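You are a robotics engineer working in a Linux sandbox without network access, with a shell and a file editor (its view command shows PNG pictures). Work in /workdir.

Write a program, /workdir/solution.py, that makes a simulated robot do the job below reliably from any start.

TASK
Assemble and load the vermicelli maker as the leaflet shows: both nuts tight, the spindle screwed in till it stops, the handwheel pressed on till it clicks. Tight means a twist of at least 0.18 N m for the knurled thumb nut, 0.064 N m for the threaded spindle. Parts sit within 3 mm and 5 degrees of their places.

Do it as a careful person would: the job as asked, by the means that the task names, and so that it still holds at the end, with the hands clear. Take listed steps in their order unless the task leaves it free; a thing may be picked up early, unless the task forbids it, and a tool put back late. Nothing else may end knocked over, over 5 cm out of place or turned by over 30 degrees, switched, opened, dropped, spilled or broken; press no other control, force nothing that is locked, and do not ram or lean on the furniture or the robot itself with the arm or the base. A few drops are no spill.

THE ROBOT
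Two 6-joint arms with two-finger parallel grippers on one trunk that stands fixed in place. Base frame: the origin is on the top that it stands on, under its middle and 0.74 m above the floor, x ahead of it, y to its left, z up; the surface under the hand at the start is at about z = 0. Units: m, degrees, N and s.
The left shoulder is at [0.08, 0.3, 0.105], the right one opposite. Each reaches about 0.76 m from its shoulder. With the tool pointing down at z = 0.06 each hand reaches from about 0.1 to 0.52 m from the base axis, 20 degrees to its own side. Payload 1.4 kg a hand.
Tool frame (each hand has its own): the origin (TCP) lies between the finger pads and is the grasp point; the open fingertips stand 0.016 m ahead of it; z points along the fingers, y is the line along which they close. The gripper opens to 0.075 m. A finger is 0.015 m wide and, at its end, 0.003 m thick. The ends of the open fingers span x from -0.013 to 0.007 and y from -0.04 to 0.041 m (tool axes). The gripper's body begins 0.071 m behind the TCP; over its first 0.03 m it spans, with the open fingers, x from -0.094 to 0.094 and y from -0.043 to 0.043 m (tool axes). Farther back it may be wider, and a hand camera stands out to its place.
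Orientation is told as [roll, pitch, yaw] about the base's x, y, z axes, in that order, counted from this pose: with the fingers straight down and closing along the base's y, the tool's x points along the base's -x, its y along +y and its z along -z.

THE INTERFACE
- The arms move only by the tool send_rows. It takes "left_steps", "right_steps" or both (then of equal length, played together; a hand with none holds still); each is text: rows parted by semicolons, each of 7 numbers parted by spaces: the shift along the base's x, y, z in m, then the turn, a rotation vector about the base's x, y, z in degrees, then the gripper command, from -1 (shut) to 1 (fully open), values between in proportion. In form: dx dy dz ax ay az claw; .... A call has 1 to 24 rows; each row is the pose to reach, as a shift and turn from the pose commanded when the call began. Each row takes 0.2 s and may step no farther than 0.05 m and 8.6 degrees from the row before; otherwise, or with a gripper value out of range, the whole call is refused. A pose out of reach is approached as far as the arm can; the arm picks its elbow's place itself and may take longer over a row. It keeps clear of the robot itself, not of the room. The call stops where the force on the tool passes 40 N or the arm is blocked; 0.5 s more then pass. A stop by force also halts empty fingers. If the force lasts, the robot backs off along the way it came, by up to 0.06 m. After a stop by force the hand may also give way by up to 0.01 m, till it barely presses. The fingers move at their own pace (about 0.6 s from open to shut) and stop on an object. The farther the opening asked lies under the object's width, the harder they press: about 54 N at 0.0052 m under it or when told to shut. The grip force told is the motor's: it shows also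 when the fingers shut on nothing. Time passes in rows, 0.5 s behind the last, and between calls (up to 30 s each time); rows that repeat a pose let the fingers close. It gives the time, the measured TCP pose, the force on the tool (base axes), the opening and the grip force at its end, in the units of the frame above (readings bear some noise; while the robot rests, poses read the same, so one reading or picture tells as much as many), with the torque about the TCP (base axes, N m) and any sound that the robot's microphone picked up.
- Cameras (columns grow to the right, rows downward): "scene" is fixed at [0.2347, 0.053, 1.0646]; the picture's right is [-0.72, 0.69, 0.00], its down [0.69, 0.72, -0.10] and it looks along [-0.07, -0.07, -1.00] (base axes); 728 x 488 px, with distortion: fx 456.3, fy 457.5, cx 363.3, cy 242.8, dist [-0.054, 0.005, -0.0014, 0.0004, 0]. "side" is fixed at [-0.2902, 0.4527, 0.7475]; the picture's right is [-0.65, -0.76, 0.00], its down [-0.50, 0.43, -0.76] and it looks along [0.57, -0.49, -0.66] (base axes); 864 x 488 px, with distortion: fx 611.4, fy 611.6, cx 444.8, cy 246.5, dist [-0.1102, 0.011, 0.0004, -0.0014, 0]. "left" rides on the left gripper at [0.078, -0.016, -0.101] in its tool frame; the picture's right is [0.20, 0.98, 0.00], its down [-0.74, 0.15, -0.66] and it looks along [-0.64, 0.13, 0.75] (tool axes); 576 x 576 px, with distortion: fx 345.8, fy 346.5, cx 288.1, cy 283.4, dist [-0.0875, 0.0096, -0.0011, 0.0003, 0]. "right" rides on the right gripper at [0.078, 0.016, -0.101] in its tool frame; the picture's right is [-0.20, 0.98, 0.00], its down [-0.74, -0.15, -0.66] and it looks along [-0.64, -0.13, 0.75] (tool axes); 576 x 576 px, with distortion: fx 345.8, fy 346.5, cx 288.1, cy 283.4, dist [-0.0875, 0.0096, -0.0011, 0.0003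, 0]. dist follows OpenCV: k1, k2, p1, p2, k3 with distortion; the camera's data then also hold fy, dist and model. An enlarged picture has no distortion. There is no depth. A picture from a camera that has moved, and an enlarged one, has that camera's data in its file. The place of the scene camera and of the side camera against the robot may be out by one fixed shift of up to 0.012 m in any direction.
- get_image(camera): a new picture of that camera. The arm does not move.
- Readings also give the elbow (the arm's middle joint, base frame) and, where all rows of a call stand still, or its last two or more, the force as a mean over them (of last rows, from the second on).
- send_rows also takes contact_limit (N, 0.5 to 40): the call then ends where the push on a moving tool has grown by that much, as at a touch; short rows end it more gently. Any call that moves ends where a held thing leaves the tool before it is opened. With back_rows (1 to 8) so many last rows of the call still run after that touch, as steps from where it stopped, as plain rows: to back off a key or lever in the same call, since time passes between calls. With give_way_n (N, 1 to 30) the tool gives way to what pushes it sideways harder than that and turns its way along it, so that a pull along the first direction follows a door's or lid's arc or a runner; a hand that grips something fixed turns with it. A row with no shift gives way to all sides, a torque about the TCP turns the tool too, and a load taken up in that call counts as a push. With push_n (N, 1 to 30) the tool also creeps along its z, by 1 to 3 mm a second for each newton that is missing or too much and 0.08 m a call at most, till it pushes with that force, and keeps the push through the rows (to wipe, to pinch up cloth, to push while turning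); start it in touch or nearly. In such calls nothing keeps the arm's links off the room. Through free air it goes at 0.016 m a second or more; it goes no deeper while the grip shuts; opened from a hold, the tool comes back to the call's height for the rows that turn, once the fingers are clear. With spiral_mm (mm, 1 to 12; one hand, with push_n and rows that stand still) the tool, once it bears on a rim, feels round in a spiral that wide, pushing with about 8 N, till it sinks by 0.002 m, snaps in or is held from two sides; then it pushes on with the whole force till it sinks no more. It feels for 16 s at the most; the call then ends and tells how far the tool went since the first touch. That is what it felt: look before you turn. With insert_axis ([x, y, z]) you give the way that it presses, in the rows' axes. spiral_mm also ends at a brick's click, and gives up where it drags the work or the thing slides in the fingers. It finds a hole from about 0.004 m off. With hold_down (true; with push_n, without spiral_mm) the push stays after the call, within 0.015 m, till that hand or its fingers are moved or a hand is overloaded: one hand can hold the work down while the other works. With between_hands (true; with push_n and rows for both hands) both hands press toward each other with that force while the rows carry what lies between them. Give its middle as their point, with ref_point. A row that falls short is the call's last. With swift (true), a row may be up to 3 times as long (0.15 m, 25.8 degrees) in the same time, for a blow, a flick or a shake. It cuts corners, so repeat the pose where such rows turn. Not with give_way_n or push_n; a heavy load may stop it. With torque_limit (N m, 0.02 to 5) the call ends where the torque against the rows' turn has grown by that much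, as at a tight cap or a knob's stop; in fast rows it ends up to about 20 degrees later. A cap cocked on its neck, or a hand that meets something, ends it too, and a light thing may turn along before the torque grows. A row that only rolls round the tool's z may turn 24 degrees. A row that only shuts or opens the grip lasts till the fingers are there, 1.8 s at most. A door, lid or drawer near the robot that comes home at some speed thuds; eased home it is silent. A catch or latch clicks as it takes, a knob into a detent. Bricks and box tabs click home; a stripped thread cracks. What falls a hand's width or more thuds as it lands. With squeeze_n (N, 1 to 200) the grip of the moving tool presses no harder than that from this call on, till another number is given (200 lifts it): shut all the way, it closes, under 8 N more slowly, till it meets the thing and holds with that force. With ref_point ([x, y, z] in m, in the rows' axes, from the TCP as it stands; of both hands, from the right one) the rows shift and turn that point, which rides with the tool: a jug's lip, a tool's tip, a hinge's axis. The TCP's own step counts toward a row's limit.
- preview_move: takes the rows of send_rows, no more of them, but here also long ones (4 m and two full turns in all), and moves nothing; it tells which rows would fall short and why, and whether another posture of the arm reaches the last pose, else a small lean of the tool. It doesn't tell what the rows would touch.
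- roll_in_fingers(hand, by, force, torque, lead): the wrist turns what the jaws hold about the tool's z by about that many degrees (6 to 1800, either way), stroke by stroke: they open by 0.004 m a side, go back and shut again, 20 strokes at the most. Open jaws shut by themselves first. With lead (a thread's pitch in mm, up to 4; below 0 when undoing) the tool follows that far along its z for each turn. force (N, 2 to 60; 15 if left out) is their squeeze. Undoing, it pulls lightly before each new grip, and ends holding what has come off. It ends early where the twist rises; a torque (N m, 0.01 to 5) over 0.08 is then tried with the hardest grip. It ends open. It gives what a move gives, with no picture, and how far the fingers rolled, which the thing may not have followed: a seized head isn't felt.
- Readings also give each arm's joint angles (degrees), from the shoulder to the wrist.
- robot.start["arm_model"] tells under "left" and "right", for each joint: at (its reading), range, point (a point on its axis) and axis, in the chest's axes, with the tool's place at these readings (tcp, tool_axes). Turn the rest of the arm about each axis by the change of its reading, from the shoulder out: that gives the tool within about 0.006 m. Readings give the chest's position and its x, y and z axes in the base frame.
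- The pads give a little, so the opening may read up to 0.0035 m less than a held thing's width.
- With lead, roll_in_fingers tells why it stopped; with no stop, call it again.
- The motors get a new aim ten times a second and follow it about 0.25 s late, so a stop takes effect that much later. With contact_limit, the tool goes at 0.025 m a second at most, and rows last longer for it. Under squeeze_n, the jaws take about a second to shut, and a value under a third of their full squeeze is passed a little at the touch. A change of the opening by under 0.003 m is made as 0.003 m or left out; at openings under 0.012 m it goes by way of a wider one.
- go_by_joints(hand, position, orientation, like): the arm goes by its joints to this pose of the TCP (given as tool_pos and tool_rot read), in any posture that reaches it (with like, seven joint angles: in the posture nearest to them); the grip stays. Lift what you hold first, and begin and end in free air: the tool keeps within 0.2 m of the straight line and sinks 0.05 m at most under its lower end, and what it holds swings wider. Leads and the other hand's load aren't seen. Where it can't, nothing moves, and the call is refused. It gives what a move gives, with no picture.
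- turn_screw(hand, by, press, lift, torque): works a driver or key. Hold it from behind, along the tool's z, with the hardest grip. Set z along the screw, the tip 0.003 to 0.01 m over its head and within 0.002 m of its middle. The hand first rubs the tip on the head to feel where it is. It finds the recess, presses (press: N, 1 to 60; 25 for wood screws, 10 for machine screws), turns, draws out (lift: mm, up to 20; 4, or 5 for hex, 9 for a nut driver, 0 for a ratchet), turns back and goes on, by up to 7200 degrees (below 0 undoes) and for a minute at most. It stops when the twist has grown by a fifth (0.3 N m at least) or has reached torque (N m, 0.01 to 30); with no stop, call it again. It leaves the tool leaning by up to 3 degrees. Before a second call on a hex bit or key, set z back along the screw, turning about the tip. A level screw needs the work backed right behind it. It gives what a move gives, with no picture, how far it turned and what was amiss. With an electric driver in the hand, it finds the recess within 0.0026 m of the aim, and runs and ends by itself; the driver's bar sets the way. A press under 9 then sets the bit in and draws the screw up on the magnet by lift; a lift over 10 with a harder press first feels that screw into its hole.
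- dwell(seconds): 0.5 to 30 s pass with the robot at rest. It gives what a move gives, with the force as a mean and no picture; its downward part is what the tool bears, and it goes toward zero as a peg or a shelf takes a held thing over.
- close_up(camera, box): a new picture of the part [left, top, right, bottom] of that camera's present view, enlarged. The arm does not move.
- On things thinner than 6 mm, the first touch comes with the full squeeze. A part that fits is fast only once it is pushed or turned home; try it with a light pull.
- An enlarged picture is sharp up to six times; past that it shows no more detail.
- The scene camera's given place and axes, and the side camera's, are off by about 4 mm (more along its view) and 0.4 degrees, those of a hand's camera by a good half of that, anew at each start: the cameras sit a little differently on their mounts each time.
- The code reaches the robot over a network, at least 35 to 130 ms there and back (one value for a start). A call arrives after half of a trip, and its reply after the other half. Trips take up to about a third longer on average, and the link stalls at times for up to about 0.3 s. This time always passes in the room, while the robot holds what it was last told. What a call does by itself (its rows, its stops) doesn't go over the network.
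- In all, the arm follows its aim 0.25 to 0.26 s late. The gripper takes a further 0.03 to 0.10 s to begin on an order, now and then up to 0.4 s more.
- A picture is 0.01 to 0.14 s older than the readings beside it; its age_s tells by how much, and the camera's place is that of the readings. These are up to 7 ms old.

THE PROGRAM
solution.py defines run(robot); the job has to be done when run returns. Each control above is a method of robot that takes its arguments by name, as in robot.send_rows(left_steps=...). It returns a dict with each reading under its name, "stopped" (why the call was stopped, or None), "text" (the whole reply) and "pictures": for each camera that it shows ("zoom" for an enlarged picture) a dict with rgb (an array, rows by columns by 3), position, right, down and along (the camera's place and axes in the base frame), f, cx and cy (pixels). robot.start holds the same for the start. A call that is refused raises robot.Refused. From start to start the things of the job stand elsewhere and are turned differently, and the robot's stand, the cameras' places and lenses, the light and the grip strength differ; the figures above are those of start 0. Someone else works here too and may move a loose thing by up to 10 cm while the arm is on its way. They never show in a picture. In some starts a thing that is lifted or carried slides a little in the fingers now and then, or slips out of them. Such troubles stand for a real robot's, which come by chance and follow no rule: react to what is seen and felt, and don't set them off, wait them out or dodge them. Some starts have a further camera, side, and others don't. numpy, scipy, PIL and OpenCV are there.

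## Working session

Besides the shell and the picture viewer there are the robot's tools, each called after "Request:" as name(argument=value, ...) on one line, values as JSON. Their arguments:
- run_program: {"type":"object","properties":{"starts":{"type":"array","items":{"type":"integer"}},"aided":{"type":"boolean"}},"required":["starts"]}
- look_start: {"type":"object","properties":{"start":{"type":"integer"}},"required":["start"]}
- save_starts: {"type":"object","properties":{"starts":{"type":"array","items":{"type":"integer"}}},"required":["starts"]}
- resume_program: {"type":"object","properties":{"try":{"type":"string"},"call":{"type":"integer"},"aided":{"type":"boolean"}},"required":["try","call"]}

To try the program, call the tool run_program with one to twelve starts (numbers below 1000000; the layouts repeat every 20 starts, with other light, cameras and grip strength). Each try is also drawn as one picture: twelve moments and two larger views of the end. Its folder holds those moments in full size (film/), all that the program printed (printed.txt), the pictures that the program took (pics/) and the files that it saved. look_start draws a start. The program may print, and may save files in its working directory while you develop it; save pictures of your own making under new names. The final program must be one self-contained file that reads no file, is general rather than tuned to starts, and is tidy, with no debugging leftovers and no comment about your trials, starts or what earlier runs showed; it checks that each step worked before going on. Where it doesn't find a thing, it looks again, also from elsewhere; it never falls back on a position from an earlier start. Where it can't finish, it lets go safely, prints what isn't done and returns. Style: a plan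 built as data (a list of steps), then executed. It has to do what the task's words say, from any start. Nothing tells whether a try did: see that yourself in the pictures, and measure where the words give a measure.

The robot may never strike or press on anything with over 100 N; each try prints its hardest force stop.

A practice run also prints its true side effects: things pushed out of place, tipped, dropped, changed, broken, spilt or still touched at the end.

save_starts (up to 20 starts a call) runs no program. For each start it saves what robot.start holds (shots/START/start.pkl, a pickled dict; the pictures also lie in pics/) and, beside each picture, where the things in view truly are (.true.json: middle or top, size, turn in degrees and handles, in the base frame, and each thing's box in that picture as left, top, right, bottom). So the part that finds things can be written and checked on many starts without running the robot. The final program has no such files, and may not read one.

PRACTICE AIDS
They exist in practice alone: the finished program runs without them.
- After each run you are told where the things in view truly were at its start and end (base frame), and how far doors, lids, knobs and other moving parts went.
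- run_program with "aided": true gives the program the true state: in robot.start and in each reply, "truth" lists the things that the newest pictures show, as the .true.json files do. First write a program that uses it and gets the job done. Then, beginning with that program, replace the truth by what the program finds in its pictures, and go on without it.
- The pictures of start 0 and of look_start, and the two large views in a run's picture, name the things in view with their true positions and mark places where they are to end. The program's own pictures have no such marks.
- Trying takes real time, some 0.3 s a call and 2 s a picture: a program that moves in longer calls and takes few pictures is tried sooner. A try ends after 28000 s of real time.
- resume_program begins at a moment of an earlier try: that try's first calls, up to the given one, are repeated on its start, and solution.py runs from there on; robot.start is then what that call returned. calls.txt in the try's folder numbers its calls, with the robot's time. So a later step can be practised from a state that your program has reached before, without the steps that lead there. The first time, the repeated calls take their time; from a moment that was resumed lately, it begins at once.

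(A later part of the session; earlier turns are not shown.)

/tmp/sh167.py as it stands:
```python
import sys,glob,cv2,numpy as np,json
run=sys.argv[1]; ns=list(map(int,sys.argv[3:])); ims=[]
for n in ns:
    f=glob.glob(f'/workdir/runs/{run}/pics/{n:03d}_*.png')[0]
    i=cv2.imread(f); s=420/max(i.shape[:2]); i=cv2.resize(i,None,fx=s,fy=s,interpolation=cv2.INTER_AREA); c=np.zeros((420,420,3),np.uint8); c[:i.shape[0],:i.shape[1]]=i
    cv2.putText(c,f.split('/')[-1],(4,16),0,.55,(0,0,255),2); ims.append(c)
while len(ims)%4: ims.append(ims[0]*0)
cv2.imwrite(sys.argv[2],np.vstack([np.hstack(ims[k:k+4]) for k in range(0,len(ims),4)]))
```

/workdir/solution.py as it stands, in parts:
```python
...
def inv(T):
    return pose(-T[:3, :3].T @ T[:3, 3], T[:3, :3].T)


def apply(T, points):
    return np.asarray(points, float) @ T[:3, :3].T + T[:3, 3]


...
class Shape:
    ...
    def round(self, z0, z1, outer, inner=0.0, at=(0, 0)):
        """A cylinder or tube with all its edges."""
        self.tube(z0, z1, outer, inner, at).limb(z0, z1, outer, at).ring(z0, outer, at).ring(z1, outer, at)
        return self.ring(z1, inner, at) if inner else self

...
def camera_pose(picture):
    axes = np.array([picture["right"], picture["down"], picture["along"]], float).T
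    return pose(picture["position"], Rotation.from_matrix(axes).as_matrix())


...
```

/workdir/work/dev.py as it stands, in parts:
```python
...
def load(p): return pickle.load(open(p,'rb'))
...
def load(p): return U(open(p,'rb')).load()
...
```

Request:
run_program(starts=[184,186,187,188,191,192,193,194,197,198])

```text
start 184: the program ran to its end; ended at 1531 s after 646 calls; force stops 0; side effects: none; picture: runs/034_start184/film.png
truly, at the start (base frame, m): brass noodle die middle [0.479, 0.255, 0.014], turned 147.0 degrees; press barrel middle [0.237, 0.105, 0.042], turned 44.0 degrees; roll of rice dough middle [0.346, 0.192, 0.037], turned 141.0 degrees; press piston middle [0.41, 0.08, 0.02], turned -97.0 degrees; press crossbar middle [0.421, -0.188, 0.019], turned -89.0 degrees; knurled thumb nut middle [0.432, -0.365, 0.016], turned 96.0 degrees; knurled thumb nut middle [0.238, -0.244, 0.016], turned 69.0 degrees; threaded spindle middle [0.32, -0.35, 0.055], turned -90.0 degrees; press handwheel middle [0.332, -0.251, 0.021], turned 14.0 degrees; spindle board middle [0.325, -0.275, 0.019], turned -90.0 degrees; pink napkin middle [0.383, 0.398, 0.019], its own corners [[0.364, 0.342, 0.001], [0.277, 0.374, 0.017], [0.333, 0.443, 0.001], [0.509, 0.348, 0.006]], 26% lying open; barrel board middle [0.329, 0.165, 0.004], turned -92.0 degrees; yellow t-shirt middle [0.391, -0.517, 0.032], its own corners (two of the hem, then the upper outer ends) [[0.289, -0.544, 0.002], [0.378, -0.559, 0.001], [0.464, -0.589, 0.003], [0.353, -0.424, 0.001]], the middle of its top edge [0.487, -0.483, 0.009], 23% lying open; vermicelli maker leaflet middle [0.579, -0.084, 0.133], turned -91.0 degrees; vermicelli maker stand middle [0.26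, -0.055, 0.082], turned -90.0 degrees
truly, at the end (base frame, m): brass noodle die middle [0.26, -0.055, 0.059], turned 89.0 degrees; press barrel middle [0.261, -0.056, 0.088], turned 24.0 degrees; roll of rice dough middle [0.26, -0.054, 0.083], turned 111.0 degrees; press piston middle [0.261, -0.056, 0.124], turned -126.0 degrees; press crossbar middle [0.26, -0.056, 0.149], turned -90.0 degrees; knurled thumb nut middle [0.26, -0.113, 0.159], turned 137.0 degrees; knurled thumb nut middle [0.261, 0.003, 0.159], turned 62.0 degrees; threaded spindle middle [0.26, -0.056, 0.183], turned -21.0 degrees; press handwheel middle [0.26, -0.056, 0.23], turned 25.0 degrees; pink napkin middle [0.383, 0.398, 0.019], its own corners [[0.364, 0.342, 0.001], [0.277, 0.374, 0.017], [0.333, 0.443, 0.001], [0.509, 0.348, 0.006]], 26% lying open; spindle board middle [0.324, -0.275, 0.019], turned -90.0 degrees; yellow t-shirt middle [0.391, -0.517, 0.032], its own corners (two of the hem, then the upper outer ends) [[0.289, -0.544, 0.002], [0.378, -0.559, 0.001], [0.464, -0.589, 0.003], [0.353, -0.424, 0.001]], the middle of its top edge [0.487, -0.483, 0.009], 23% lying open; barrel board middle [0.329, 0.165, 0.004], turned -92.0 degrees; vermicelli maker stand middle [0.26, -0.055, 0.082], turned -90.0 degrees
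done: lay the die
done: lay the barrel
done: lay the dough
done: lay the piston
done: lay the crossbar
done: lay the right nut
the right nut has stopped turning under 0.44 N m
done: screw the right nut
done: lay the left nut
the left nut has stopped turning under 0.55 N m
done: screw the left nut
done: lay the spindle
the spindle has stopped turning under 0.26 N m
done: screw the spindle
done: press the handwheel
the vermicelli maker is assembled and loaded

start 186: the program ran to its end; ended at 2602 s after 1148 calls; force stops 0; side effects: none; picture: runs/034_start186/film.png
truly, at the start (base frame, m): brass noodle die middle [0.2, 0.122, 0.017], turned 10.0 degrees; press barrel middle [0.184, 0.263, 0.042], turned 37.0 degrees; roll of rice dough middle [0.308, 0.266, 0.037], turned 167.0 degrees; press piston middle [0.327, 0.156, 0.02], turned -119.0 degrees; press crossbar middle [0.379, -0.255, 0.024], turned 94.0 degrees; knurled thumb nut middle [0.176, -0.295, 0.016], turned -74.0 degrees; knurled thumb nut middle [0.231, -0.398, 0.009], turned 3.0 degrees; threaded spindle middle [0.27, -0.35, 0.055], turned -90.0 degrees; press handwheel middle [0.287, -0.214, 0.021], turned 4.0 degrees; pink napkin middle [0.333, 0.398, 0.019], its own corners [[0.314, 0.342, 0.001], [0.227, 0.374, 0.017], [0.283, 0.443, 0.001], [0.459, 0.348, 0.006]], 26% lying open; spindle board middle [0.275, -0.275, 0.019], turned -90.0 degrees; barrel board middle [0.275, 0.165, 0.004], turned -90.0 degrees; vermicelli maker leaflet middle [0.521, -0.126, 0.133], turned -89.0 degrees; yellow t-shirt middle [0.341, -0.517, 0.032], its own corners (two of the hem, then the upper outer ends) [[0.239, -0.544, 0.002], [0.328, -0.559, 0.001], [0.414, -0.589,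 0.003], [0.303, -0.424, 0.001]], the middle of its top edge [0.437, -0.483, 0.009], 23% lying open; vermicelli maker stand middle [0.21, -0.055, 0.082], turned -90.0 degrees
truly, at the end (base frame, m): brass noodle die middle [0.209, -0.055, 0.059], turned -145.0 degrees; press barrel middle [0.21, -0.055, 0.088], turned -64.0 degrees; roll of rice dough middle [0.21, -0.056, 0.083], turned 100.0 degrees; press piston middle [0.209, -0.055, 0.124], turned -158.0 degrees; press crossbar middle [0.209, -0.055, 0.149], turned 90.0 degrees; knurled thumb nut middle [0.21, 0.003, 0.159], turned -110.0 degrees; knurled thumb nut middle [0.21, -0.113, 0.159], turned 58.0 degrees; threaded spindle middle [0.209, -0.055, 0.183], turned -21.0 degrees; press handwheel middle [0.209, -0.055, 0.23], turned 2.0 degrees; pink napkin middle [0.333, 0.398, 0.019], its own corners [[0.314, 0.342, 0.001], [0.227, 0.374, 0.017], [0.283, 0.443, 0.001], [0.459, 0.348, 0.006]], 26% lying open; yellow t-shirt middle [0.341, -0.517, 0.032], its own corners (two of the hem, then the upper outer ends) [[0.239, -0.544, 0.002], [0.328, -0.559, 0.001], [0.414, -0.589, 0.003], [0.303, -0.424, 0.001]], the middle of its top edge [0.437, -0.483, 0.009], 23% lying open; spindle board middle [0.274, -0.275, 0.019], turned -90.0 degrees; barrel board middle [0.275, 0.165, 0.004], turned -90.0 degrees; vermicelli maker stand middle [0.21, -0.055, 0.082], turned -90.0 degrees
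lay the die: it does not go in
lay the die: it does not go in
done: lay the die
done: lay the barrel
done: lay the dough
done: lay the piston
done: lay the crossbar
done: lay the right nut
the right nut has stopped turning under 0.39 N m
done: screw the right nut
lay the left nut: it is not where it was
lay the left nut: no way to take it
lay the left nut: it is not where it was
done: lay the left nut
the left nut has stopped turning under 0.37 N m
done: screw the left nut
done: lay the spindle
the spindle has stopped turning under 0.30 N m
done: screw the spindle
done: press the handwheel
the vermicelli maker is assembled and loaded

start 187: the program ran to its end; ended at 1711 s after 750 calls; force stops 0; side effects: none; picture: runs/034_start187/film.png
truly, at the start (base frame, m): brass noodle die middle [0.374, 0.128, 0.017], turned 80.0 degrees; press barrel middle [0.229, 0.259, 0.039], turned -29.0 degrees; roll of rice dough middle [0.415, 0.314, 0.037], turned 109.0 degrees; press piston middle [0.396, 0.209, 0.02], turned -18.0 degrees; press crossbar middle [0.485, -0.316, 0.016], turned -2.0 degrees; knurled thumb nut middle [0.374, -0.224, 0.016], turned 124.0 degrees; knurled thumb nut middle [0.251, -0.162, 0.016], turned -88.0 degrees; threaded spindle middle [0.37, -0.3, 0.055], turned -90.0 degrees; press handwheel middle [0.381, -0.148, 0.021], turned -91.0 degrees; spindle board middle [0.375, -0.225, 0.019], turned -90.0 degrees; barrel board middle [0.375, 0.215, 0.004], turned -90.0 degrees; pink napkin middle [0.433, 0.448, 0.019], its own corners [[0.414, 0.392, 0.001], [0.327, 0.424, 0.017], [0.383, 0.493, 0.001], [0.559, 0.398, 0.006]], 26% lying open; yellow t-shirt middle [0.441, -0.467, 0.032], its own corners (two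 of the hem, then the upper outer ends) [[0.339, -0.494, 0.002], [0.428, -0.509, 0.001], [0.514, -0.539, 0.003], [0.403, -0.374, 0.001]], the middle of its top edge [0.537, -0.433, 0.009], 23% lying open; vermicelli maker stand middle [0.31, -0.005, 0.082], turned -90.0 degrees; vermicelli maker leaflet middle [0.626, 0.021, 0.133], turned -92.0 degrees
truly, at the end (base frame, m): brass noodle die middle [0.311, -0.005, 0.059], turned 66.0 degrees; press barrel middle [0.311, -0.005, 0.088], turned -110.0 degrees; roll of rice dough middle [0.312, -0.006, 0.083], turned 65.0 degrees; press piston middle [0.311, -0.005, 0.124], turned -59.0 degrees; press crossbar middle [0.311, -0.006, 0.149], turned 90.0 degrees; knurled thumb nut middle [0.31, -0.063, 0.159], turned 139.0 degrees; knurled thumb nut middle [0.31, 0.053, 0.159], turned -58.0 degrees; threaded spindle middle [0.311, -0.006, 0.183], turned -41.0 degrees; press handwheel middle [0.311, -0.006, 0.23], turned -69.0 degrees; barrel board middle [0.375, 0.215, 0.004], turned -90.0 degrees; pink napkin middle [0.433, 0.448, 0.019], its own corners [[0.414, 0.392, 0.001], [0.327, 0.424, 0.017], [0.383, 0.493, 0.001], [0.559, 0.398, 0.006]], 26% lying open; yellow t-shirt middle [0.441, -0.467, 0.032], its own corners (two of the hem, then the upper outer ends) [[0.339, -0.494, 0.002], [0.428, -0.509, 0.001], [0.514, -0.539, 0.003], [0.403, -0.374, 0.001]], the middle of its top edge [0.537, -0.433, 0.009], 23% lying open; spindle board middle [0.374, -0.225, 0.019], turned -90.0 degrees; vermicelli maker stand middle [0.31, -0.005, 0.082], turned -90.0 degrees
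done: lay the die
done: lay the barrel
done: lay the dough
done: lay the piston
done: lay the crossbar
lay the right nut: it is not where it was
done: lay the right nut
the right nut has stopped turning under 0.48 N m
done: screw the right nut
done: lay the left nut
the left nut has stopped turning under 0.51 N m
done: screw the left nut
done: lay the spindle
the spindle has stopped turning under 0.28 N m
done: screw the spindle
done: press the handwheel
the vermicelli maker is assembled and loaded

start 188: the program ran to its end; ended at 1488 s after 623 calls; force stops 0; side effects: none; picture: runs/034_start188/film.png
truly, at the start (base frame, m): brass noodle die middle [0.478, 0.389, 0.015], turned 20.0 degrees; press barrel middle [0.27, 0.393, 0.04], turned -15.0 degrees; roll of rice dough middle [0.348, 0.309, 0.037], turned -40.0 degrees; press piston middle [0.493, 0.305, 0.02], turned 103.0 degrees; press crossbar middle [0.471, -0.122, 0.022], turned 92.0 degrees; knurled thumb nut middle [0.262, -0.116, 0.016], turned 102.0 degrees; knurled thumb nut middle [0.276, -0.18, 0.016], turned -165.0 degrees; threaded spindle middle [0.368, -0.25, 0.055], turned -90.0 degrees; press handwheel middle [0.381, -0.159, 0.021], turned -147.0 degrees; yellow t-shirt middle [0.441, -0.417, 0.032], its own corners (two of the hem, then the upper outer ends) [[0.339, -0.444, 0.002], [0.428, -0.459, 0.001], [0.514, -0.489, 0.003], [0.403, -0.324, 0.001]], the middle of its top edge [0.537, -0.383, 0.009], 23% lying open; spindle board middle [0.374, -0.175, 0.019], turned -90.0 degrees; pink napkin middle [0.433, 0.498, 0.019], its own corners [[0.414, 0.442, 0.001], [0.327, 0.474, 0.017], [0.383, 0.543, 0.001], [0.559, 0.448, 0.006]], 26% lying open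; barrel board middle [0.37, 0.266, 0.004], turned -90.0 degrees; vermicelli maker stand middle [0.31, 0.045, 0.082], turned -90.0 degrees; vermicelli maker leaflet middle [0.636, 0.079, 0.133], turned -90.0 degrees
truly, at the end (base frame, m): brass noodle die middle [0.309, 0.045, 0.059], turned 57.0 degrees; press barrel middle [0.309, 0.044, 0.088], turned -146.0 degrees; roll of rice dough middle [0.309, 0.044, 0.083], turned -84.0 degrees; press piston middle [0.31, 0.044, 0.124], turned 55.0 degrees; press crossbar middle [0.309, 0.044, 0.149], turned 90.0 degrees; knurled thumb nut middle [0.31, -0.013, 0.159], turned 142.0 degrees; knurled thumb nut middle [0.31, 0.103, 0.159], turned -122.0 degrees; threaded spindle middle [0.309, 0.044, 0.183], turned -40.0 degrees; press handwheel middle [0.309, 0.044, 0.23], turned -117.0 degrees; barrel board middle [0.37, 0.266, 0.004], turned -90.0 degrees; pink napkin middle [0.433, 0.498, 0.019], its own corners [[0.414, 0.442, 0.001], [0.327, 0.474, 0.017], [0.383, 0.543, 0.001], [0.559, 0.448, 0.006]], 26% lying open; yellow t-shirt middle [0.441, -0.417, 0.032], its own corners (two of the hem, then the upper outer ends) [[0.339, -0.444, 0.002], [0.428, -0.459, 0.001], [0.514, -0.489, 0.003], [0.403, -0.324, 0.001]], the middle of its top edge [0.537, -0.383, 0.009], 23% lying open; vermicelli maker stand middle [0.31, 0.045, 0.082], turned -90.0 degrees; spindle board middle [0.372, -0.176, 0.019], turned -91.0 degrees
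done: lay the die
done: lay the barrel
done: lay the dough
done: lay the piston
done: lay the crossbar
done: lay the right nut
the right nut has stopped turning under 0.32 N m
done: screw the right nut
done: lay the left nut
the left nut has stopped turning under 0.55 N m
done: screw the left nut
done: lay the spindle
the spindle has stopped turning under 0.25 N m
done: screw the spindle
done: press the handwheel
the vermicelli maker is assembled and loaded

start 191: the program ran to its end; ended at 1482 s after 617 calls; force stops 0; side effects: none; picture: runs/034_start191/film.png
truly, at the start (base frame, m): brass noodle die middle [0.239, 0.227, 0.015], turned -161.0 degrees; press barrel middle [0.448, -0.014, 0.039], turned -73.0 degrees; roll of rice dough middle [0.324, 0.177, 0.037], turned -70.0 degrees; press piston middle [0.386, 0.081, 0.02], turned 114.0 degrees; press crossbar middle [0.483, -0.248, 0.019], turned 98.0 degrees; knurled thumb nut middle [0.439, -0.406, 0.016], turned 58.0 degrees; knurled thumb nut middle [0.261, -0.252, 0.016], turned -104.0 degrees; threaded spindle middle [0.359, -0.4, 0.055], turned -91.0 degrees; press handwheel middle [0.352, -0.267, 0.021], turned -91.0 degrees; pink napkin middle [0.433, 0.348, 0.019], its own corners [[0.414, 0.292, 0.001], [0.327, 0.324, 0.017], [0.383, 0.393, 0.001], [0.559, 0.298, 0.006]], 26% lying open; spindle board middle [0.366, -0.325, 0.019], turned -91.0 degrees; barrel board middle [0.376, 0.115, 0.004], turned -90.0 degrees; vermicelli maker stand middle [0.31, -0.105, 0.082], turned -90.0 degrees; vermicelli maker leaflet middle [0.624, -0.133, 0.133], turned -91.0 degrees; yellow t-shirt middle [0.441, -0.567, 0.032], its own corners (two of the hem, then the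 upper outer ends) [[0.339, -0.594, 0.002], [0.428, -0.609, 0.001], [0.514, -0.639, 0.003], [0.403, -0.474, 0.001]], the middle of its top edge [0.537, -0.533, 0.009], 23% lying open
truly, at the end (base frame, m): brass noodle die middle [0.309, -0.105, 0.059], turned -156.0 degrees; press barrel middle [0.309, -0.105, 0.088], turned -33.0 degrees; roll of rice dough middle [0.309, -0.105, 0.083], turned -101.0 degrees; press piston middle [0.309, -0.106, 0.124], turned 85.0 degrees; press crossbar middle [0.309, -0.106, 0.149], turned 90.0 degrees; knurled thumb nut middle [0.31, -0.047, 0.159], turned 100.0 degrees; knurled thumb nut middle [0.31, -0.163, 0.159], turned -98.0 degrees; threaded spindle middle [0.309, -0.106, 0.183], turned -41.0 degrees; press handwheel middle [0.309, -0.106, 0.23], turned -62.0 degrees; spindle board middle [0.365, -0.325, 0.019], turned -91.0 degrees; pink napkin middle [0.433, 0.348, 0.019], its own corners [[0.414, 0.292, 0.001], [0.327, 0.324, 0.017], [0.383, 0.393, 0.001], [0.559, 0.298, 0.006]], 26% lying open; yellow t-shirt middle [0.441, -0.567, 0.032], its own corners (two of the hem, then the upper outer ends) [[0.339, -0.594, 0.002], [0.428, -0.609, 0.001], [0.514, -0.639, 0.003], [0.403, -0.474, 0.001]], the middle of its top edge [0.537, -0.533, 0.009], 23% lying open; barrel board middle [0.376, 0.115, 0.004], turned -90.0 degrees; vermicelli maker stand middle [0.31, -0.105, 0.082], turned -90.0 degrees
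done: lay the die
done: lay the barrel
done: lay the dough
done: lay the piston
done: lay the crossbar
done: lay the right nut
the right nut has stopped turning under 0.44 N m
done: screw the right nut
done: lay the left nut
the left nut has stopped turning under 0.39 N m
done: screw the left nut
done: lay the spindle
the spindle has stopped turning under 0.23 N m
done: screw the spindle
done: press the handwheel
the vermicelli maker is assembled and loaded

start 192: the program ran to its end; ended at 1501 s after 610 calls; force stops 0; side effects: none; picture: runs/034_start192/film.png
truly, at the start (base frame, m): brass noodle die middle [0.217, 0.271, 0.017], turned -24.0 degrees; press barrel middle [0.421, 0.245, 0.039], turned 119.0 degrees; roll of rice dough middle [0.305, 0.19, 0.037], turned 38.0 degrees; press piston middle [0.187, 0.19, 0.02], turned 118.0 degrees; press crossbar middle [0.377, -0.296, 0.024], turned 94.0 degrees; knurled thumb nut middle [0.15, -0.205, 0.016], turned 165.0 degrees; knurled thumb nut middle [0.346, -0.168, 0.016], turned -47.0 degrees; threaded spindle middle [0.27, -0.35, 0.055], turned -90.0 degrees; press handwheel middle [0.238, -0.197, 0.021], turned -178.0 degrees; pink napkin middle [0.333, 0.398, 0.019], its own corners [[0.314, 0.342, 0.001], [0.227, 0.374, 0.017], [0.283, 0.443, 0.001], [0.459, 0.348, 0.006]], 26% lying open; spindle board middle [0.275, -0.275, 0.019], turned -90.0 degrees; barrel board middle [0.275, 0.165, 0.004], turned -90.0 degrees; yellow t-shirt middle [0.341, -0.517, 0.032], its own corners (two of the hem, then the upper outer ends) [[0.239, -0.544, 0.002], [0.328, -0.559, 0.001], [0.414, -0.589, 0.003], [0.303, -0.424, 0.001]], the middle of its top edge [0.437, -0.483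, 0.009], 23% lying open; vermicelli maker leaflet middle [0.53, -0.076, 0.133], turned -88.0 degrees; vermicelli maker stand middle [0.21, -0.055, 0.082], turned -90.0 degrees; red gift box lid flap middle [0.48, -0.273, -0.193], turned to 0.0 degrees (shut 90.0, open 0.0)
truly, at the end (base frame, m): brass noodle die middle [0.21, -0.055, 0.059], turned -107.0 degrees; press barrel middle [0.21, -0.055, 0.088], turned 51.0 degrees; roll of rice dough middle [0.21, -0.054, 0.083], turned 6.0 degrees; press piston middle [0.211, -0.055, 0.124], turned 69.0 degrees; press crossbar middle [0.21, -0.056, 0.149], turned -90.0 degrees; knurled thumb nut middle [0.21, 0.003, 0.159], turned -154.0 degrees; knurled thumb nut middle [0.21, -0.113, 0.159], turned -36.0 degrees; threaded spindle middle [0.21, -0.056, 0.183], turned -2.0 degrees; press handwheel middle [0.21, -0.056, 0.23], turned 150.0 degrees; pink napkin middle [0.333, 0.398, 0.019], its own corners [[0.314, 0.342, 0.001], [0.227, 0.374, 0.017], [0.283, 0.443, 0.001], [0.459, 0.348, 0.006]], 26% lying open; yellow t-shirt middle [0.341, -0.517, 0.032], its own corners (two of the hem, then the upper outer ends) [[0.239, -0.544, 0.002], [0.328, -0.559, 0.001], [0.414, -0.589, 0.003], [0.303, -0.424, 0.001]], the middle of its top edge [0.437, -0.483, 0.009], 23% lying open; spindle board middle [0.274, -0.275, 0.019], turned -90.0 degrees; barrel board middle [0.275, 0.165, 0.004], turned -90.0 degrees; vermicelli maker stand middle [0.21, -0.055, 0.082], turned -90.0 degrees
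truly, parts that move: red gift box lid flap turns from 90 (shut) to 0 (open) degrees: 0 at the start, 0 to 0 on the way, 0 at the end; red gift box front wall turns from 90 (shut) to 0 (open) degrees: -0 at the start, -0 to -0 on the way, -0 at the end; red gift box lid turns from 90 (shut) to 0 (open) degrees: -0 at the start, -0 to -0 on the way, -0 at the end; red gift box inner wall turns from 90 (shut) to 0 (open) degrees: -0 at the start, -0 to -0 on the way, -0 at the end; red gift box back wall turns from 90 (shut) to 0 (open) degrees: -0 at the start, -0 to -0 on the way, -0 at the end; red gift box wall top turns from 90 (shut) to 0 (open) degrees: -0 at the start, -0 to -0 on the way, -0 at the end
done: lay the die
done: lay the barrel
done: lay the dough
done: lay the piston
done: lay the crossbar
done: lay the right nut
the right nut has stopped turning under 0.37 N m
done: screw the right nut
done: lay the left nut
the left nut has stopped turning under 0.35 N m
done: screw the left nut
done: lay the spindle
the spindle has stopped turning under 0.28 N m
done: screw the spindle
done: press the handwheel
the vermicelli maker is assembled and loaded

start 193: the program ran to its end; ended at 1566 s after 640 calls; force stops 0; side effects: none; picture: runs/034_start193/film.png
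truly, at the start (base frame, m): brass noodle die middle [0.285, 0.193, 0.017], turned -141.0 degrees; press barrel middle [0.371, 0.146, 0.042], turned 2.0 degrees; roll of rice dough middle [0.255, 0.313, 0.037], turned 87.0 degrees; press piston middle [0.468, 0.151, 0.02], turned -11.0 degrees; press crossbar middle [0.465, -0.225, 0.024], turned -90.0 degrees; knurled thumb nut middle [0.275, -0.187, 0.016], turned -128.0 degrees; knurled thumb nut middle [0.289, -0.246, 0.016], turned -60.0 degrees; threaded spindle middle [0.37, -0.3, 0.055], turned -90.0 degrees; press handwheel middle [0.383, -0.17, 0.021], turned -78.0 degrees; spindle board middle [0.375, -0.225, 0.019], turned -90.0 degrees; barrel board middle [0.375, 0.215, 0.004], turned -90.0 degrees; pink napkin middle [0.433, 0.448, 0.019], its own corners [[0.414, 0.392, 0.001], [0.327, 0.424, 0.017], [0.383, 0.493, 0.001], [0.559, 0.398, 0.006]], 26% lying open; yellow t-shirt middle [0.441, -0.467, 0.032], its own corners (two of the hem, then the upper outer ends) [[0.339, -0.494, 0.002], [0.428, -0.509, 0.001], [0.514, -0.539, 0.003], [0.403, -0.374, 0.001]], the middle of its top edge [0.537, -0.433, 0.009], 23% lying open; vermicelli maker stand middle [0.31, -0.005, 0.082], turned -90.0 degrees; vermicelli maker leaflet middle [0.638, -0.005, 0.133], turned -90.0 degrees
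truly, at the end (base frame, m): brass noodle die middle [0.311, -0.006, 0.059], turned 168.0 degrees; press barrel middle [0.311, -0.005, 0.088], turned -37.0 degrees; roll of rice dough middle [0.312, -0.004, 0.083], turned 17.0 degrees; press piston middle [0.311, -0.006, 0.124], turned -51.0 degrees; press crossbar middle [0.311, -0.006, 0.149], turned -90.0 degrees; knurled thumb nut middle [0.311, 0.053, 0.159], turned -131.0 degrees; knurled thumb nut middle [0.31, -0.063, 0.159], turned -39.0 degrees; threaded spindle middle [0.311, -0.006, 0.183], turned -41.0 degrees; press handwheel middle [0.311, -0.006, 0.23], turned -50.0 degrees; barrel board middle [0.375, 0.215, 0.004], turned -90.0 degrees; pink napkin middle [0.433, 0.448, 0.019], its own corners [[0.414, 0.392, 0.001], [0.327, 0.424, 0.017], [0.383, 0.493, 0.001], [0.559, 0.398, 0.006]], 26% lying open; yellow t-shirt middle [0.441, -0.467, 0.032], its own corners (two of the hem, then the upper outer ends) [[0.339, -0.494, 0.002], [0.428, -0.509, 0.001], [0.514, -0.539, 0.003], [0.403, -0.374, 0.001]], the middle of its top edge [0.537, -0.433, 0.009], 23% lying open; spindle board middle [0.373, -0.225, 0.019], turned -90.0 degrees
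done: lay the die
done: lay the barrel
done: lay the dough
done: lay the piston
done: lay the crossbar
done: lay the right nut
the right nut has stopped turning under 0.37 N m
done: screw the right nut
done: lay the left nut
the left nut has stopped turning under 0.28 N m
done: screw the left nut
done: lay the spindle
the spindle has stopped turning under 0.22 N m
done: screw the spindle
done: press the handwheel
the vermicelli maker is assembled and loaded

start 194: the program ran to its end; ended at 2049 s after 1311 calls; force stops 0; side effects: none; picture: runs/034_start194/film.png
truly, at the start (base frame, m): brass noodle die middle [0.463, 0.204, 0.016], turned -8.0 degrees; press barrel middle [0.294, 0.239, 0.039], turned -179.0 degrees; roll of rice dough middle [0.366, 0.202, 0.037], turned 31.0 degrees; press piston middle [0.219, 0.028, 0.02], turned -26.0 degrees; press crossbar middle [0.422, -0.241, 0.019], turned -124.0 degrees; knurled thumb nut middle [0.329, -0.306, 0.016], turned -145.0 degrees; knurled thumb nut middle [0.234, -0.277, 0.016], turned -139.0 degrees; threaded spindle middle [0.32, -0.4, 0.055], turned -90.0 degrees; press handwheel middle [0.236, -0.401, 0.021], turned -7.0 degrees; pink napkin middle [0.383, 0.348, 0.019], its own corners [[0.364, 0.292, 0.001], [0.277, 0.324, 0.017], [0.333, 0.393, 0.001], [0.509, 0.298, 0.006]], 26% lying open; spindle board middle [0.325, -0.325, 0.019], turned -90.0 degrees; barrel board middle [0.329, 0.11, 0.004], turned -90.0 degrees; vermicelli maker stand middle [0.26, -0.105, 0.082], turned -90.0 degrees; vermicelli maker leaflet middle [0.588, -0.105, 0.133], turned -90.0 degrees; yellow t-shirt middle [0.391, -0.567, 0.032], its own corners (two of the hem, then the upper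 outer ends) [[0.289, -0.594, 0.002], [0.378, -0.609, 0.001], [0.464, -0.639, 0.003], [0.353, -0.474, 0.001]], the middle of its top edge [0.487, -0.533, 0.009], 23% lying open
truly, at the end (base frame, m): brass noodle die middle [0.463, 0.204, 0.016], turned -8.0 degrees; press barrel middle [0.294, 0.239, 0.039], turned -179.0 degrees; roll of rice dough middle [0.366, 0.202, 0.037], turned 31.0 degrees; press piston middle [0.219, 0.028, 0.02], turned -26.0 degrees; press crossbar middle [0.422, -0.241, 0.019], turned -124.0 degrees; knurled thumb nut middle [0.329, -0.306, 0.016], turned -145.0 degrees; knurled thumb nut middle [0.234, -0.277, 0.016], turned -139.0 degrees; threaded spindle middle [0.32, -0.4, 0.055], turned -90.0 degrees; press handwheel middle [0.236, -0.401, 0.021], turned -7.0 degrees; spindle board middle [0.325, -0.325, 0.019], turned -90.0 degrees; pink napkin middle [0.383, 0.348, 0.019], its own corners [[0.364, 0.292, 0.001], [0.277, 0.324, 0.017], [0.333, 0.393, 0.001], [0.509, 0.298, 0.006]], 26% lying open; yellow t-shirt middle [0.391, -0.567, 0.032], its own corners (two of the hem, then the upper outer ends) [[0.289, -0.594, 0.002], [0.378, -0.609, 0.001], [0.464, -0.639, 0.003], [0.353, -0.474, 0.001]], the middle of its top edge [0.487, -0.533, 0.009], 23% lying open; barrel board middle [0.329, 0.11, 0.004], turned -90.0 degrees; vermicelli maker stand middle [0.26, -0.105, 0.082], turned -90.0 degrees
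lay the die: no way to take it
lay the die: it is not where it was
lay the die: it is not where it was
lay the die: it is not where it was
lay the die: it is not where it was
lay the die: it can't be found
lay the die: no way to take it
lay the die: it can't be found
lay the die: it can't be found
lay the die: it can't be found
stopped: 10 attempts failed. Not done: lay the die, lay the barrel, lay the dough, lay the piston, lay the crossbar, lay the right nut, screw the right nut, lay the left nut, screw the left nut, lay the spindle, screw the spindle, press the handwheel

start 197: the program ran to its end; ended at 1505 s after 631 calls; force stops 0; side effects: none; picture: runs/034_start197/film.png
truly, at the start (base frame, m): brass noodle die middle [0.367, 0.105, 0.017], turned 130.0 degrees; press barrel middle [0.468, 0.054, 0.042], turned -142.0 degrees; roll of rice dough middle [0.281, 0.181, 0.037], turned 162.0 degrees; press piston middle [0.489, 0.147, 0.02], turned 174.0 degrees; press crossbar middle [0.495, -0.305, 0.023], turned 5.0 degrees; knurled thumb nut middle [0.497, -0.385, 0.016], turned -85.0 degrees; knurled thumb nut middle [0.429, -0.153, 0.009], turned -7.0 degrees; threaded spindle middle [0.377, -0.351, 0.055], turned -90.0 degrees; press handwheel middle [0.247, -0.23, 0.02], turned 121.0 degrees; spindle board middle [0.382, -0.276, 0.019], turned -90.0 degrees; pink napkin middle [0.433, 0.398, 0.019], its own corners [[0.414, 0.342, 0.001], [0.327, 0.374, 0.017], [0.383, 0.443, 0.001], [0.559, 0.348, 0.006]], 26% lying open; barrel board middle [0.375, 0.165, 0.004], turned -90.0 degrees; yellow t-shirt middle [0.441, -0.517, 0.032], its own corners (two of the hem, then the upper outer ends) [[0.339, -0.544, 0.002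], [0.428, -0.559, 0.001], [0.514, -0.589, 0.003], [0.403, -0.424, 0.001]], the middle of its top edge [0.537, -0.483, 0.009], 23% lying open; vermicelli maker stand middle [0.31, -0.055, 0.082], turned -90.0 degrees; vermicelli maker leaflet middle [0.638, -0.055, 0.133], turned -90.0 degrees; upper tier board middle [0.575, -0.475, -0.191], turned -90.0 degrees
truly, at the end (base frame, m): brass noodle die middle [0.31, -0.055, 0.059], turned 111.0 degrees; press barrel middle [0.311, -0.056, 0.088], turned 178.0 degrees; roll of rice dough middle [0.311, -0.057, 0.083], turned 131.0 degrees; press piston middle [0.312, -0.057, 0.124], turned 134.0 degrees; press crossbar middle [0.311, -0.056, 0.149], turned 90.0 degrees; knurled thumb nut middle [0.31, -0.113, 0.159], turned -43.0 degrees; knurled thumb nut middle [0.311, 0.003, 0.159], turned -65.0 degrees; threaded spindle middle [0.311, -0.056, 0.183], turned -38.0 degrees; press handwheel middle [0.311, -0.056, 0.23], turned 62.0 degrees; pink napkin middle [0.433, 0.398, 0.019], its own corners [[0.414, 0.342, 0.001], [0.327, 0.374, 0.017], [0.383, 0.443, 0.001], [0.559, 0.348, 0.006]], 26% lying open; spindle board middle [0.381, -0.276, 0.019], turned -90.0 degrees; barrel board middle [0.375, 0.165, 0.004], turned -90.0 degrees; yellow t-shirt middle [0.441, -0.517, 0.032], its own corners (two of the hem, then the upper outer ends) [[0.339, -0.544, 0.002], [0.428, -0.559, 0.001], [0.514, -0.589, 0.003], [0.403, -0.424, 0.001]], the middle of its top edge [0.537, -0.483, 0.009], 23% lying open; vermicelli maker stand middle [0.31, -0.055, 0.082], turned -90.0 degrees
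truly, parts that move: red gift box left lid wing turns from 90 (shut) to 0 (open) degrees: 0 at the start, 0 to 0 on the way, 0 at the end
done: lay the die
done: lay the barrel
done: lay the dough
done: lay the piston
done: lay the crossbar
done: lay the right nut
the right nut has stopped turning under 0.45 N m
done: screw the right nut
done: lay the left nut
the left nut has stopped turning under 0.45 N m
done: screw the left nut
done: lay the spindle
the spindle has stopped turning under 0.20 N m
done: screw the spindle
done: press the handwheel
the vermicelli maker is assembled and loaded

start 198: the program ran to its end; ended at 1741 s after 727 calls; force stops 0; side effects: none; picture: runs/034_start198/film.png
truly, at the start (base frame, m): brass noodle die middle [0.226, 0.131, 0.017], turned -88.0 degrees; press barrel middle [0.322, 0.348, 0.038], turned -169.0 degrees; roll of rice dough middle [0.445, 0.276, 0.037], turned 28.0 degrees; press piston middle [0.418, 0.115, 0.02], turned -118.0 degrees; press crossbar middle [0.415, -0.225, 0.024], turned -90.0 degrees; knurled thumb nut middle [0.262, -0.315, 0.016], turned 95.0 degrees; knurled thumb nut middle [0.211, -0.152, 0.016], turned 48.0 degrees; threaded spindle middle [0.32, -0.3, 0.055], turned -90.0 degrees; press handwheel middle [0.31, -0.167, 0.021], turned -90.0 degrees; spindle board middle [0.325, -0.225, 0.019], turned -90.0 degrees; barrel board middle [0.325, 0.215, 0.004], turned -90.0 degrees; pink napkin middle [0.383, 0.448, 0.019], its own corners [[0.364, 0.392, 0.001], [0.277, 0.424, 0.017], [0.333, 0.493, 0.001], [0.509, 0.398, 0.006]], 26% lying open; yellow t-shirt middle [0.391, -0.467, 0.032], its own corners (two of the hem, then the upper outer ends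) [[0.289, -0.494, 0.002], [0.378, -0.509, 0.001], [0.464, -0.539, 0.003], [0.353, -0.374, 0.001]], the middle of its top edge [0.487, -0.433, 0.009], 23% lying open; vermicelli maker leaflet middle [0.577, 0.013, 0.133], turned -92.0 degrees; vermicelli maker stand middle [0.26, -0.005, 0.082], turned -90.0 degrees
truly, at the end (base frame, m): brass noodle die middle [0.26, -0.004, 0.059], turned -105.0 degrees; press barrel middle [0.26, -0.005, 0.088], turned 91.0 degrees; roll of rice dough middle [0.259, -0.006, 0.083], turned -34.0 degrees; press piston middle [0.26, -0.005, 0.124], turned -147.0 degrees; press crossbar middle [0.26, -0.006, 0.149], turned -90.0 degrees; knurled thumb nut middle [0.26, -0.063, 0.159], turned 92.0 degrees; knurled thumb nut middle [0.26, 0.053, 0.159], turned 68.0 degrees; threaded spindle middle [0.26, -0.006, 0.183], turned -30.0 degrees; press handwheel middle [0.26, -0.006, 0.23], turned -58.0 degrees; pink napkin middle [0.383, 0.448, 0.019], its own corners [[0.364, 0.392, 0.001], [0.277, 0.424, 0.017], [0.333, 0.493, 0.001], [0.509, 0.398, 0.006]], 26% lying open; barrel board middle [0.325, 0.215, 0.004], turned -90.0 degrees; yellow t-shirt middle [0.391, -0.467, 0.032], its own corners (two of the hem, then the upper outer ends) [[0.289, -0.494, 0.002], [0.378, -0.509, 0.001], [0.464, -0.539, 0.003], [0.353, -0.374, 0.001]], the middle of its top edge [0.487, -0.433, 0.009], 23% lying open; spindle board middle [0.324, -0.225, 0.019], turned -90.0 degrees; vermicelli maker stand middle [0.26, -0.005, 0.082], turned -90.0 degrees
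done: lay the die
done: lay the barrel
lay the dough: it has slid in the fingers
done: lay the dough
done: lay the piston
done: lay the crossbar
done: lay the right nut
the right nut has stopped turning under 0.33 N m
done: screw the right nut
done: lay the left nut
the left nut has stopped turning under 0.67 N m
done: screw the left nut
done: lay the spindle
the spindle has stopped turning under 0.24 N m
done: screw the spindle
done: press the handwheel
the vermicelli maker is assembled and loaded
```

```bash
cd /workdir; cmp solution.py runs/034_start194/solution.py && echo "solution.py is the file that ran"; cp solution.py work/solution_034.txt; python3 /tmp/unused.py solution.py; grep -nE "open\(|pickle|truth|#dbg|DBG" solution.py; cd work; python3 - <<'E'
from dev import *
from PIL import Image
N=np.array([0.463,0.204,0.016]); out=[]
for j in sorted(glob.glob('/workdir/runs/034_start194/pics/*.json'),key=lambda f:int(f.split('/')[-1].split('_')[0])):
    n=int(j.split('/')[-1].split('_')[0]); p=json.load(open(j))
    if 'position' not in p or n==0: continue
    T=camera_pose(p); l=apply(inv(T),N)
    if l[2]<0.02: continue
    w,h=Image.open(j[:-4]+'png').size
    u=np.array([p['cx'],p['cy']])+p['f']*l[:2]/l[2]
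    if .15*w<u[0]<.85*w and .15*h<u[1]<.85*h and p['f']/l[2]>2000: out.append((n,round(float(T[2,3]),2)))
print(out)
ns=[n for n,z in out if z>.9][:3]+[n for n,z in out if z<.9][:5]
import subprocess; print(subprocess.run(['python3','/tmp/sh167.py','034_start194','d.png',*map(str,ns)]).returncode)
E
```

```text
solution.py is the file that ran
attrs never read []
longest line 130 lines >130: 0
[(29, 1.04), (30, 1.04), (31, 1.04), (83, 1.04), (107, 1.04), (154, 1.04), (175, 0.29), (176, 0.29), (182, 0.29), (183, 0.29), (190, 0.26), (204, 0.29), (208, 0.29), (224, 0.29), (306, 1.04), (326, 0.29), (327, 0.29), (328, 0.29), (333, 0.29), (334, 0.29), (340, 0.26), (355, 0.29), (373, 0.29), (374, 0.29), (453, 1.04), (473, 0.29), (474, 0.29), (475, 0.29), (479, 0.29), (480, 0.29), (487, 0.26), (501, 0.29), (520, 0.29), (521, 0.29), (613, 1.04), (633, 0.29), (634, 0.29), (639, 0.29), (640, 0.29), (646, 0.26), (658, 0.26), (662, 0.29), (680, 0.29), (681, 0.29), (769, 1.04), (789, 0.29), (790, 0.29), (791, 0.29), (795, 0.29), (796, 0.29), (802, 0.26), (816, 0.29), (835, 0.29), (836, 0.29), (923, 1.04), (943, 0.29), (944, 0.29), (945, 0.29), (949, 0.29), (950, 0.29), (956, 0.26), (970, 0.29), (989, 0.29), (1074, 1.04), (1094, 0.29), (1095, 0.29), (1096, 0.29), (1100, 0.29), (1101, 0.29), (1107, 0.26), (1121, 0.29), (1138, 0.29), (1139, 0.29), (1225, 1.04), (1244, 0.29), (1245, 0.29), (1246, 0.29), (1251, 0.29), (1252, 0.29), (1258, 0.26), (1272, 0.29), (1289, 0.29), (1290, 0.29)]
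0
```

View /workdir/runs/034_start194/film.png

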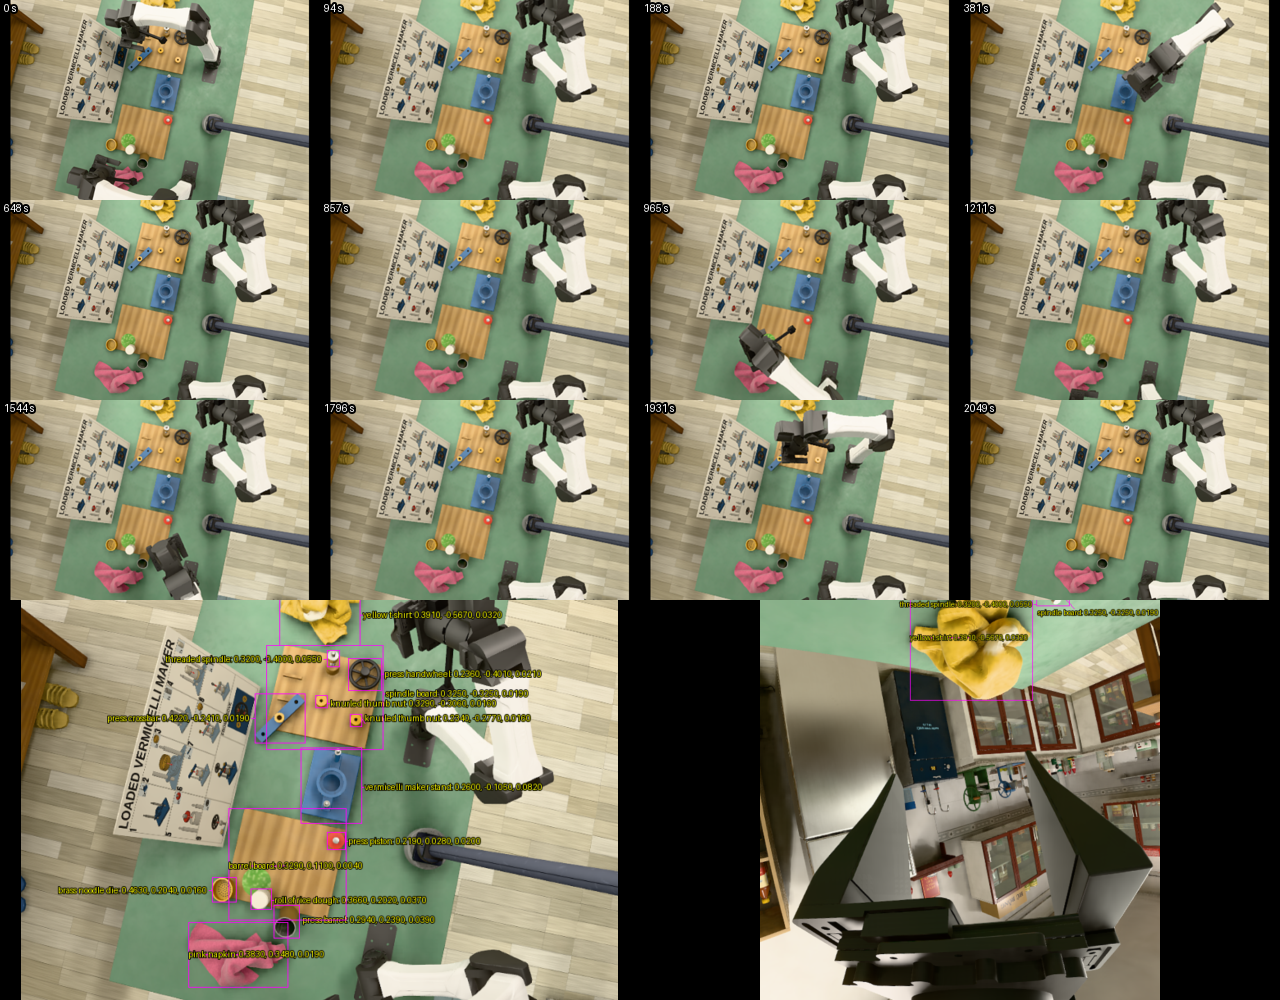

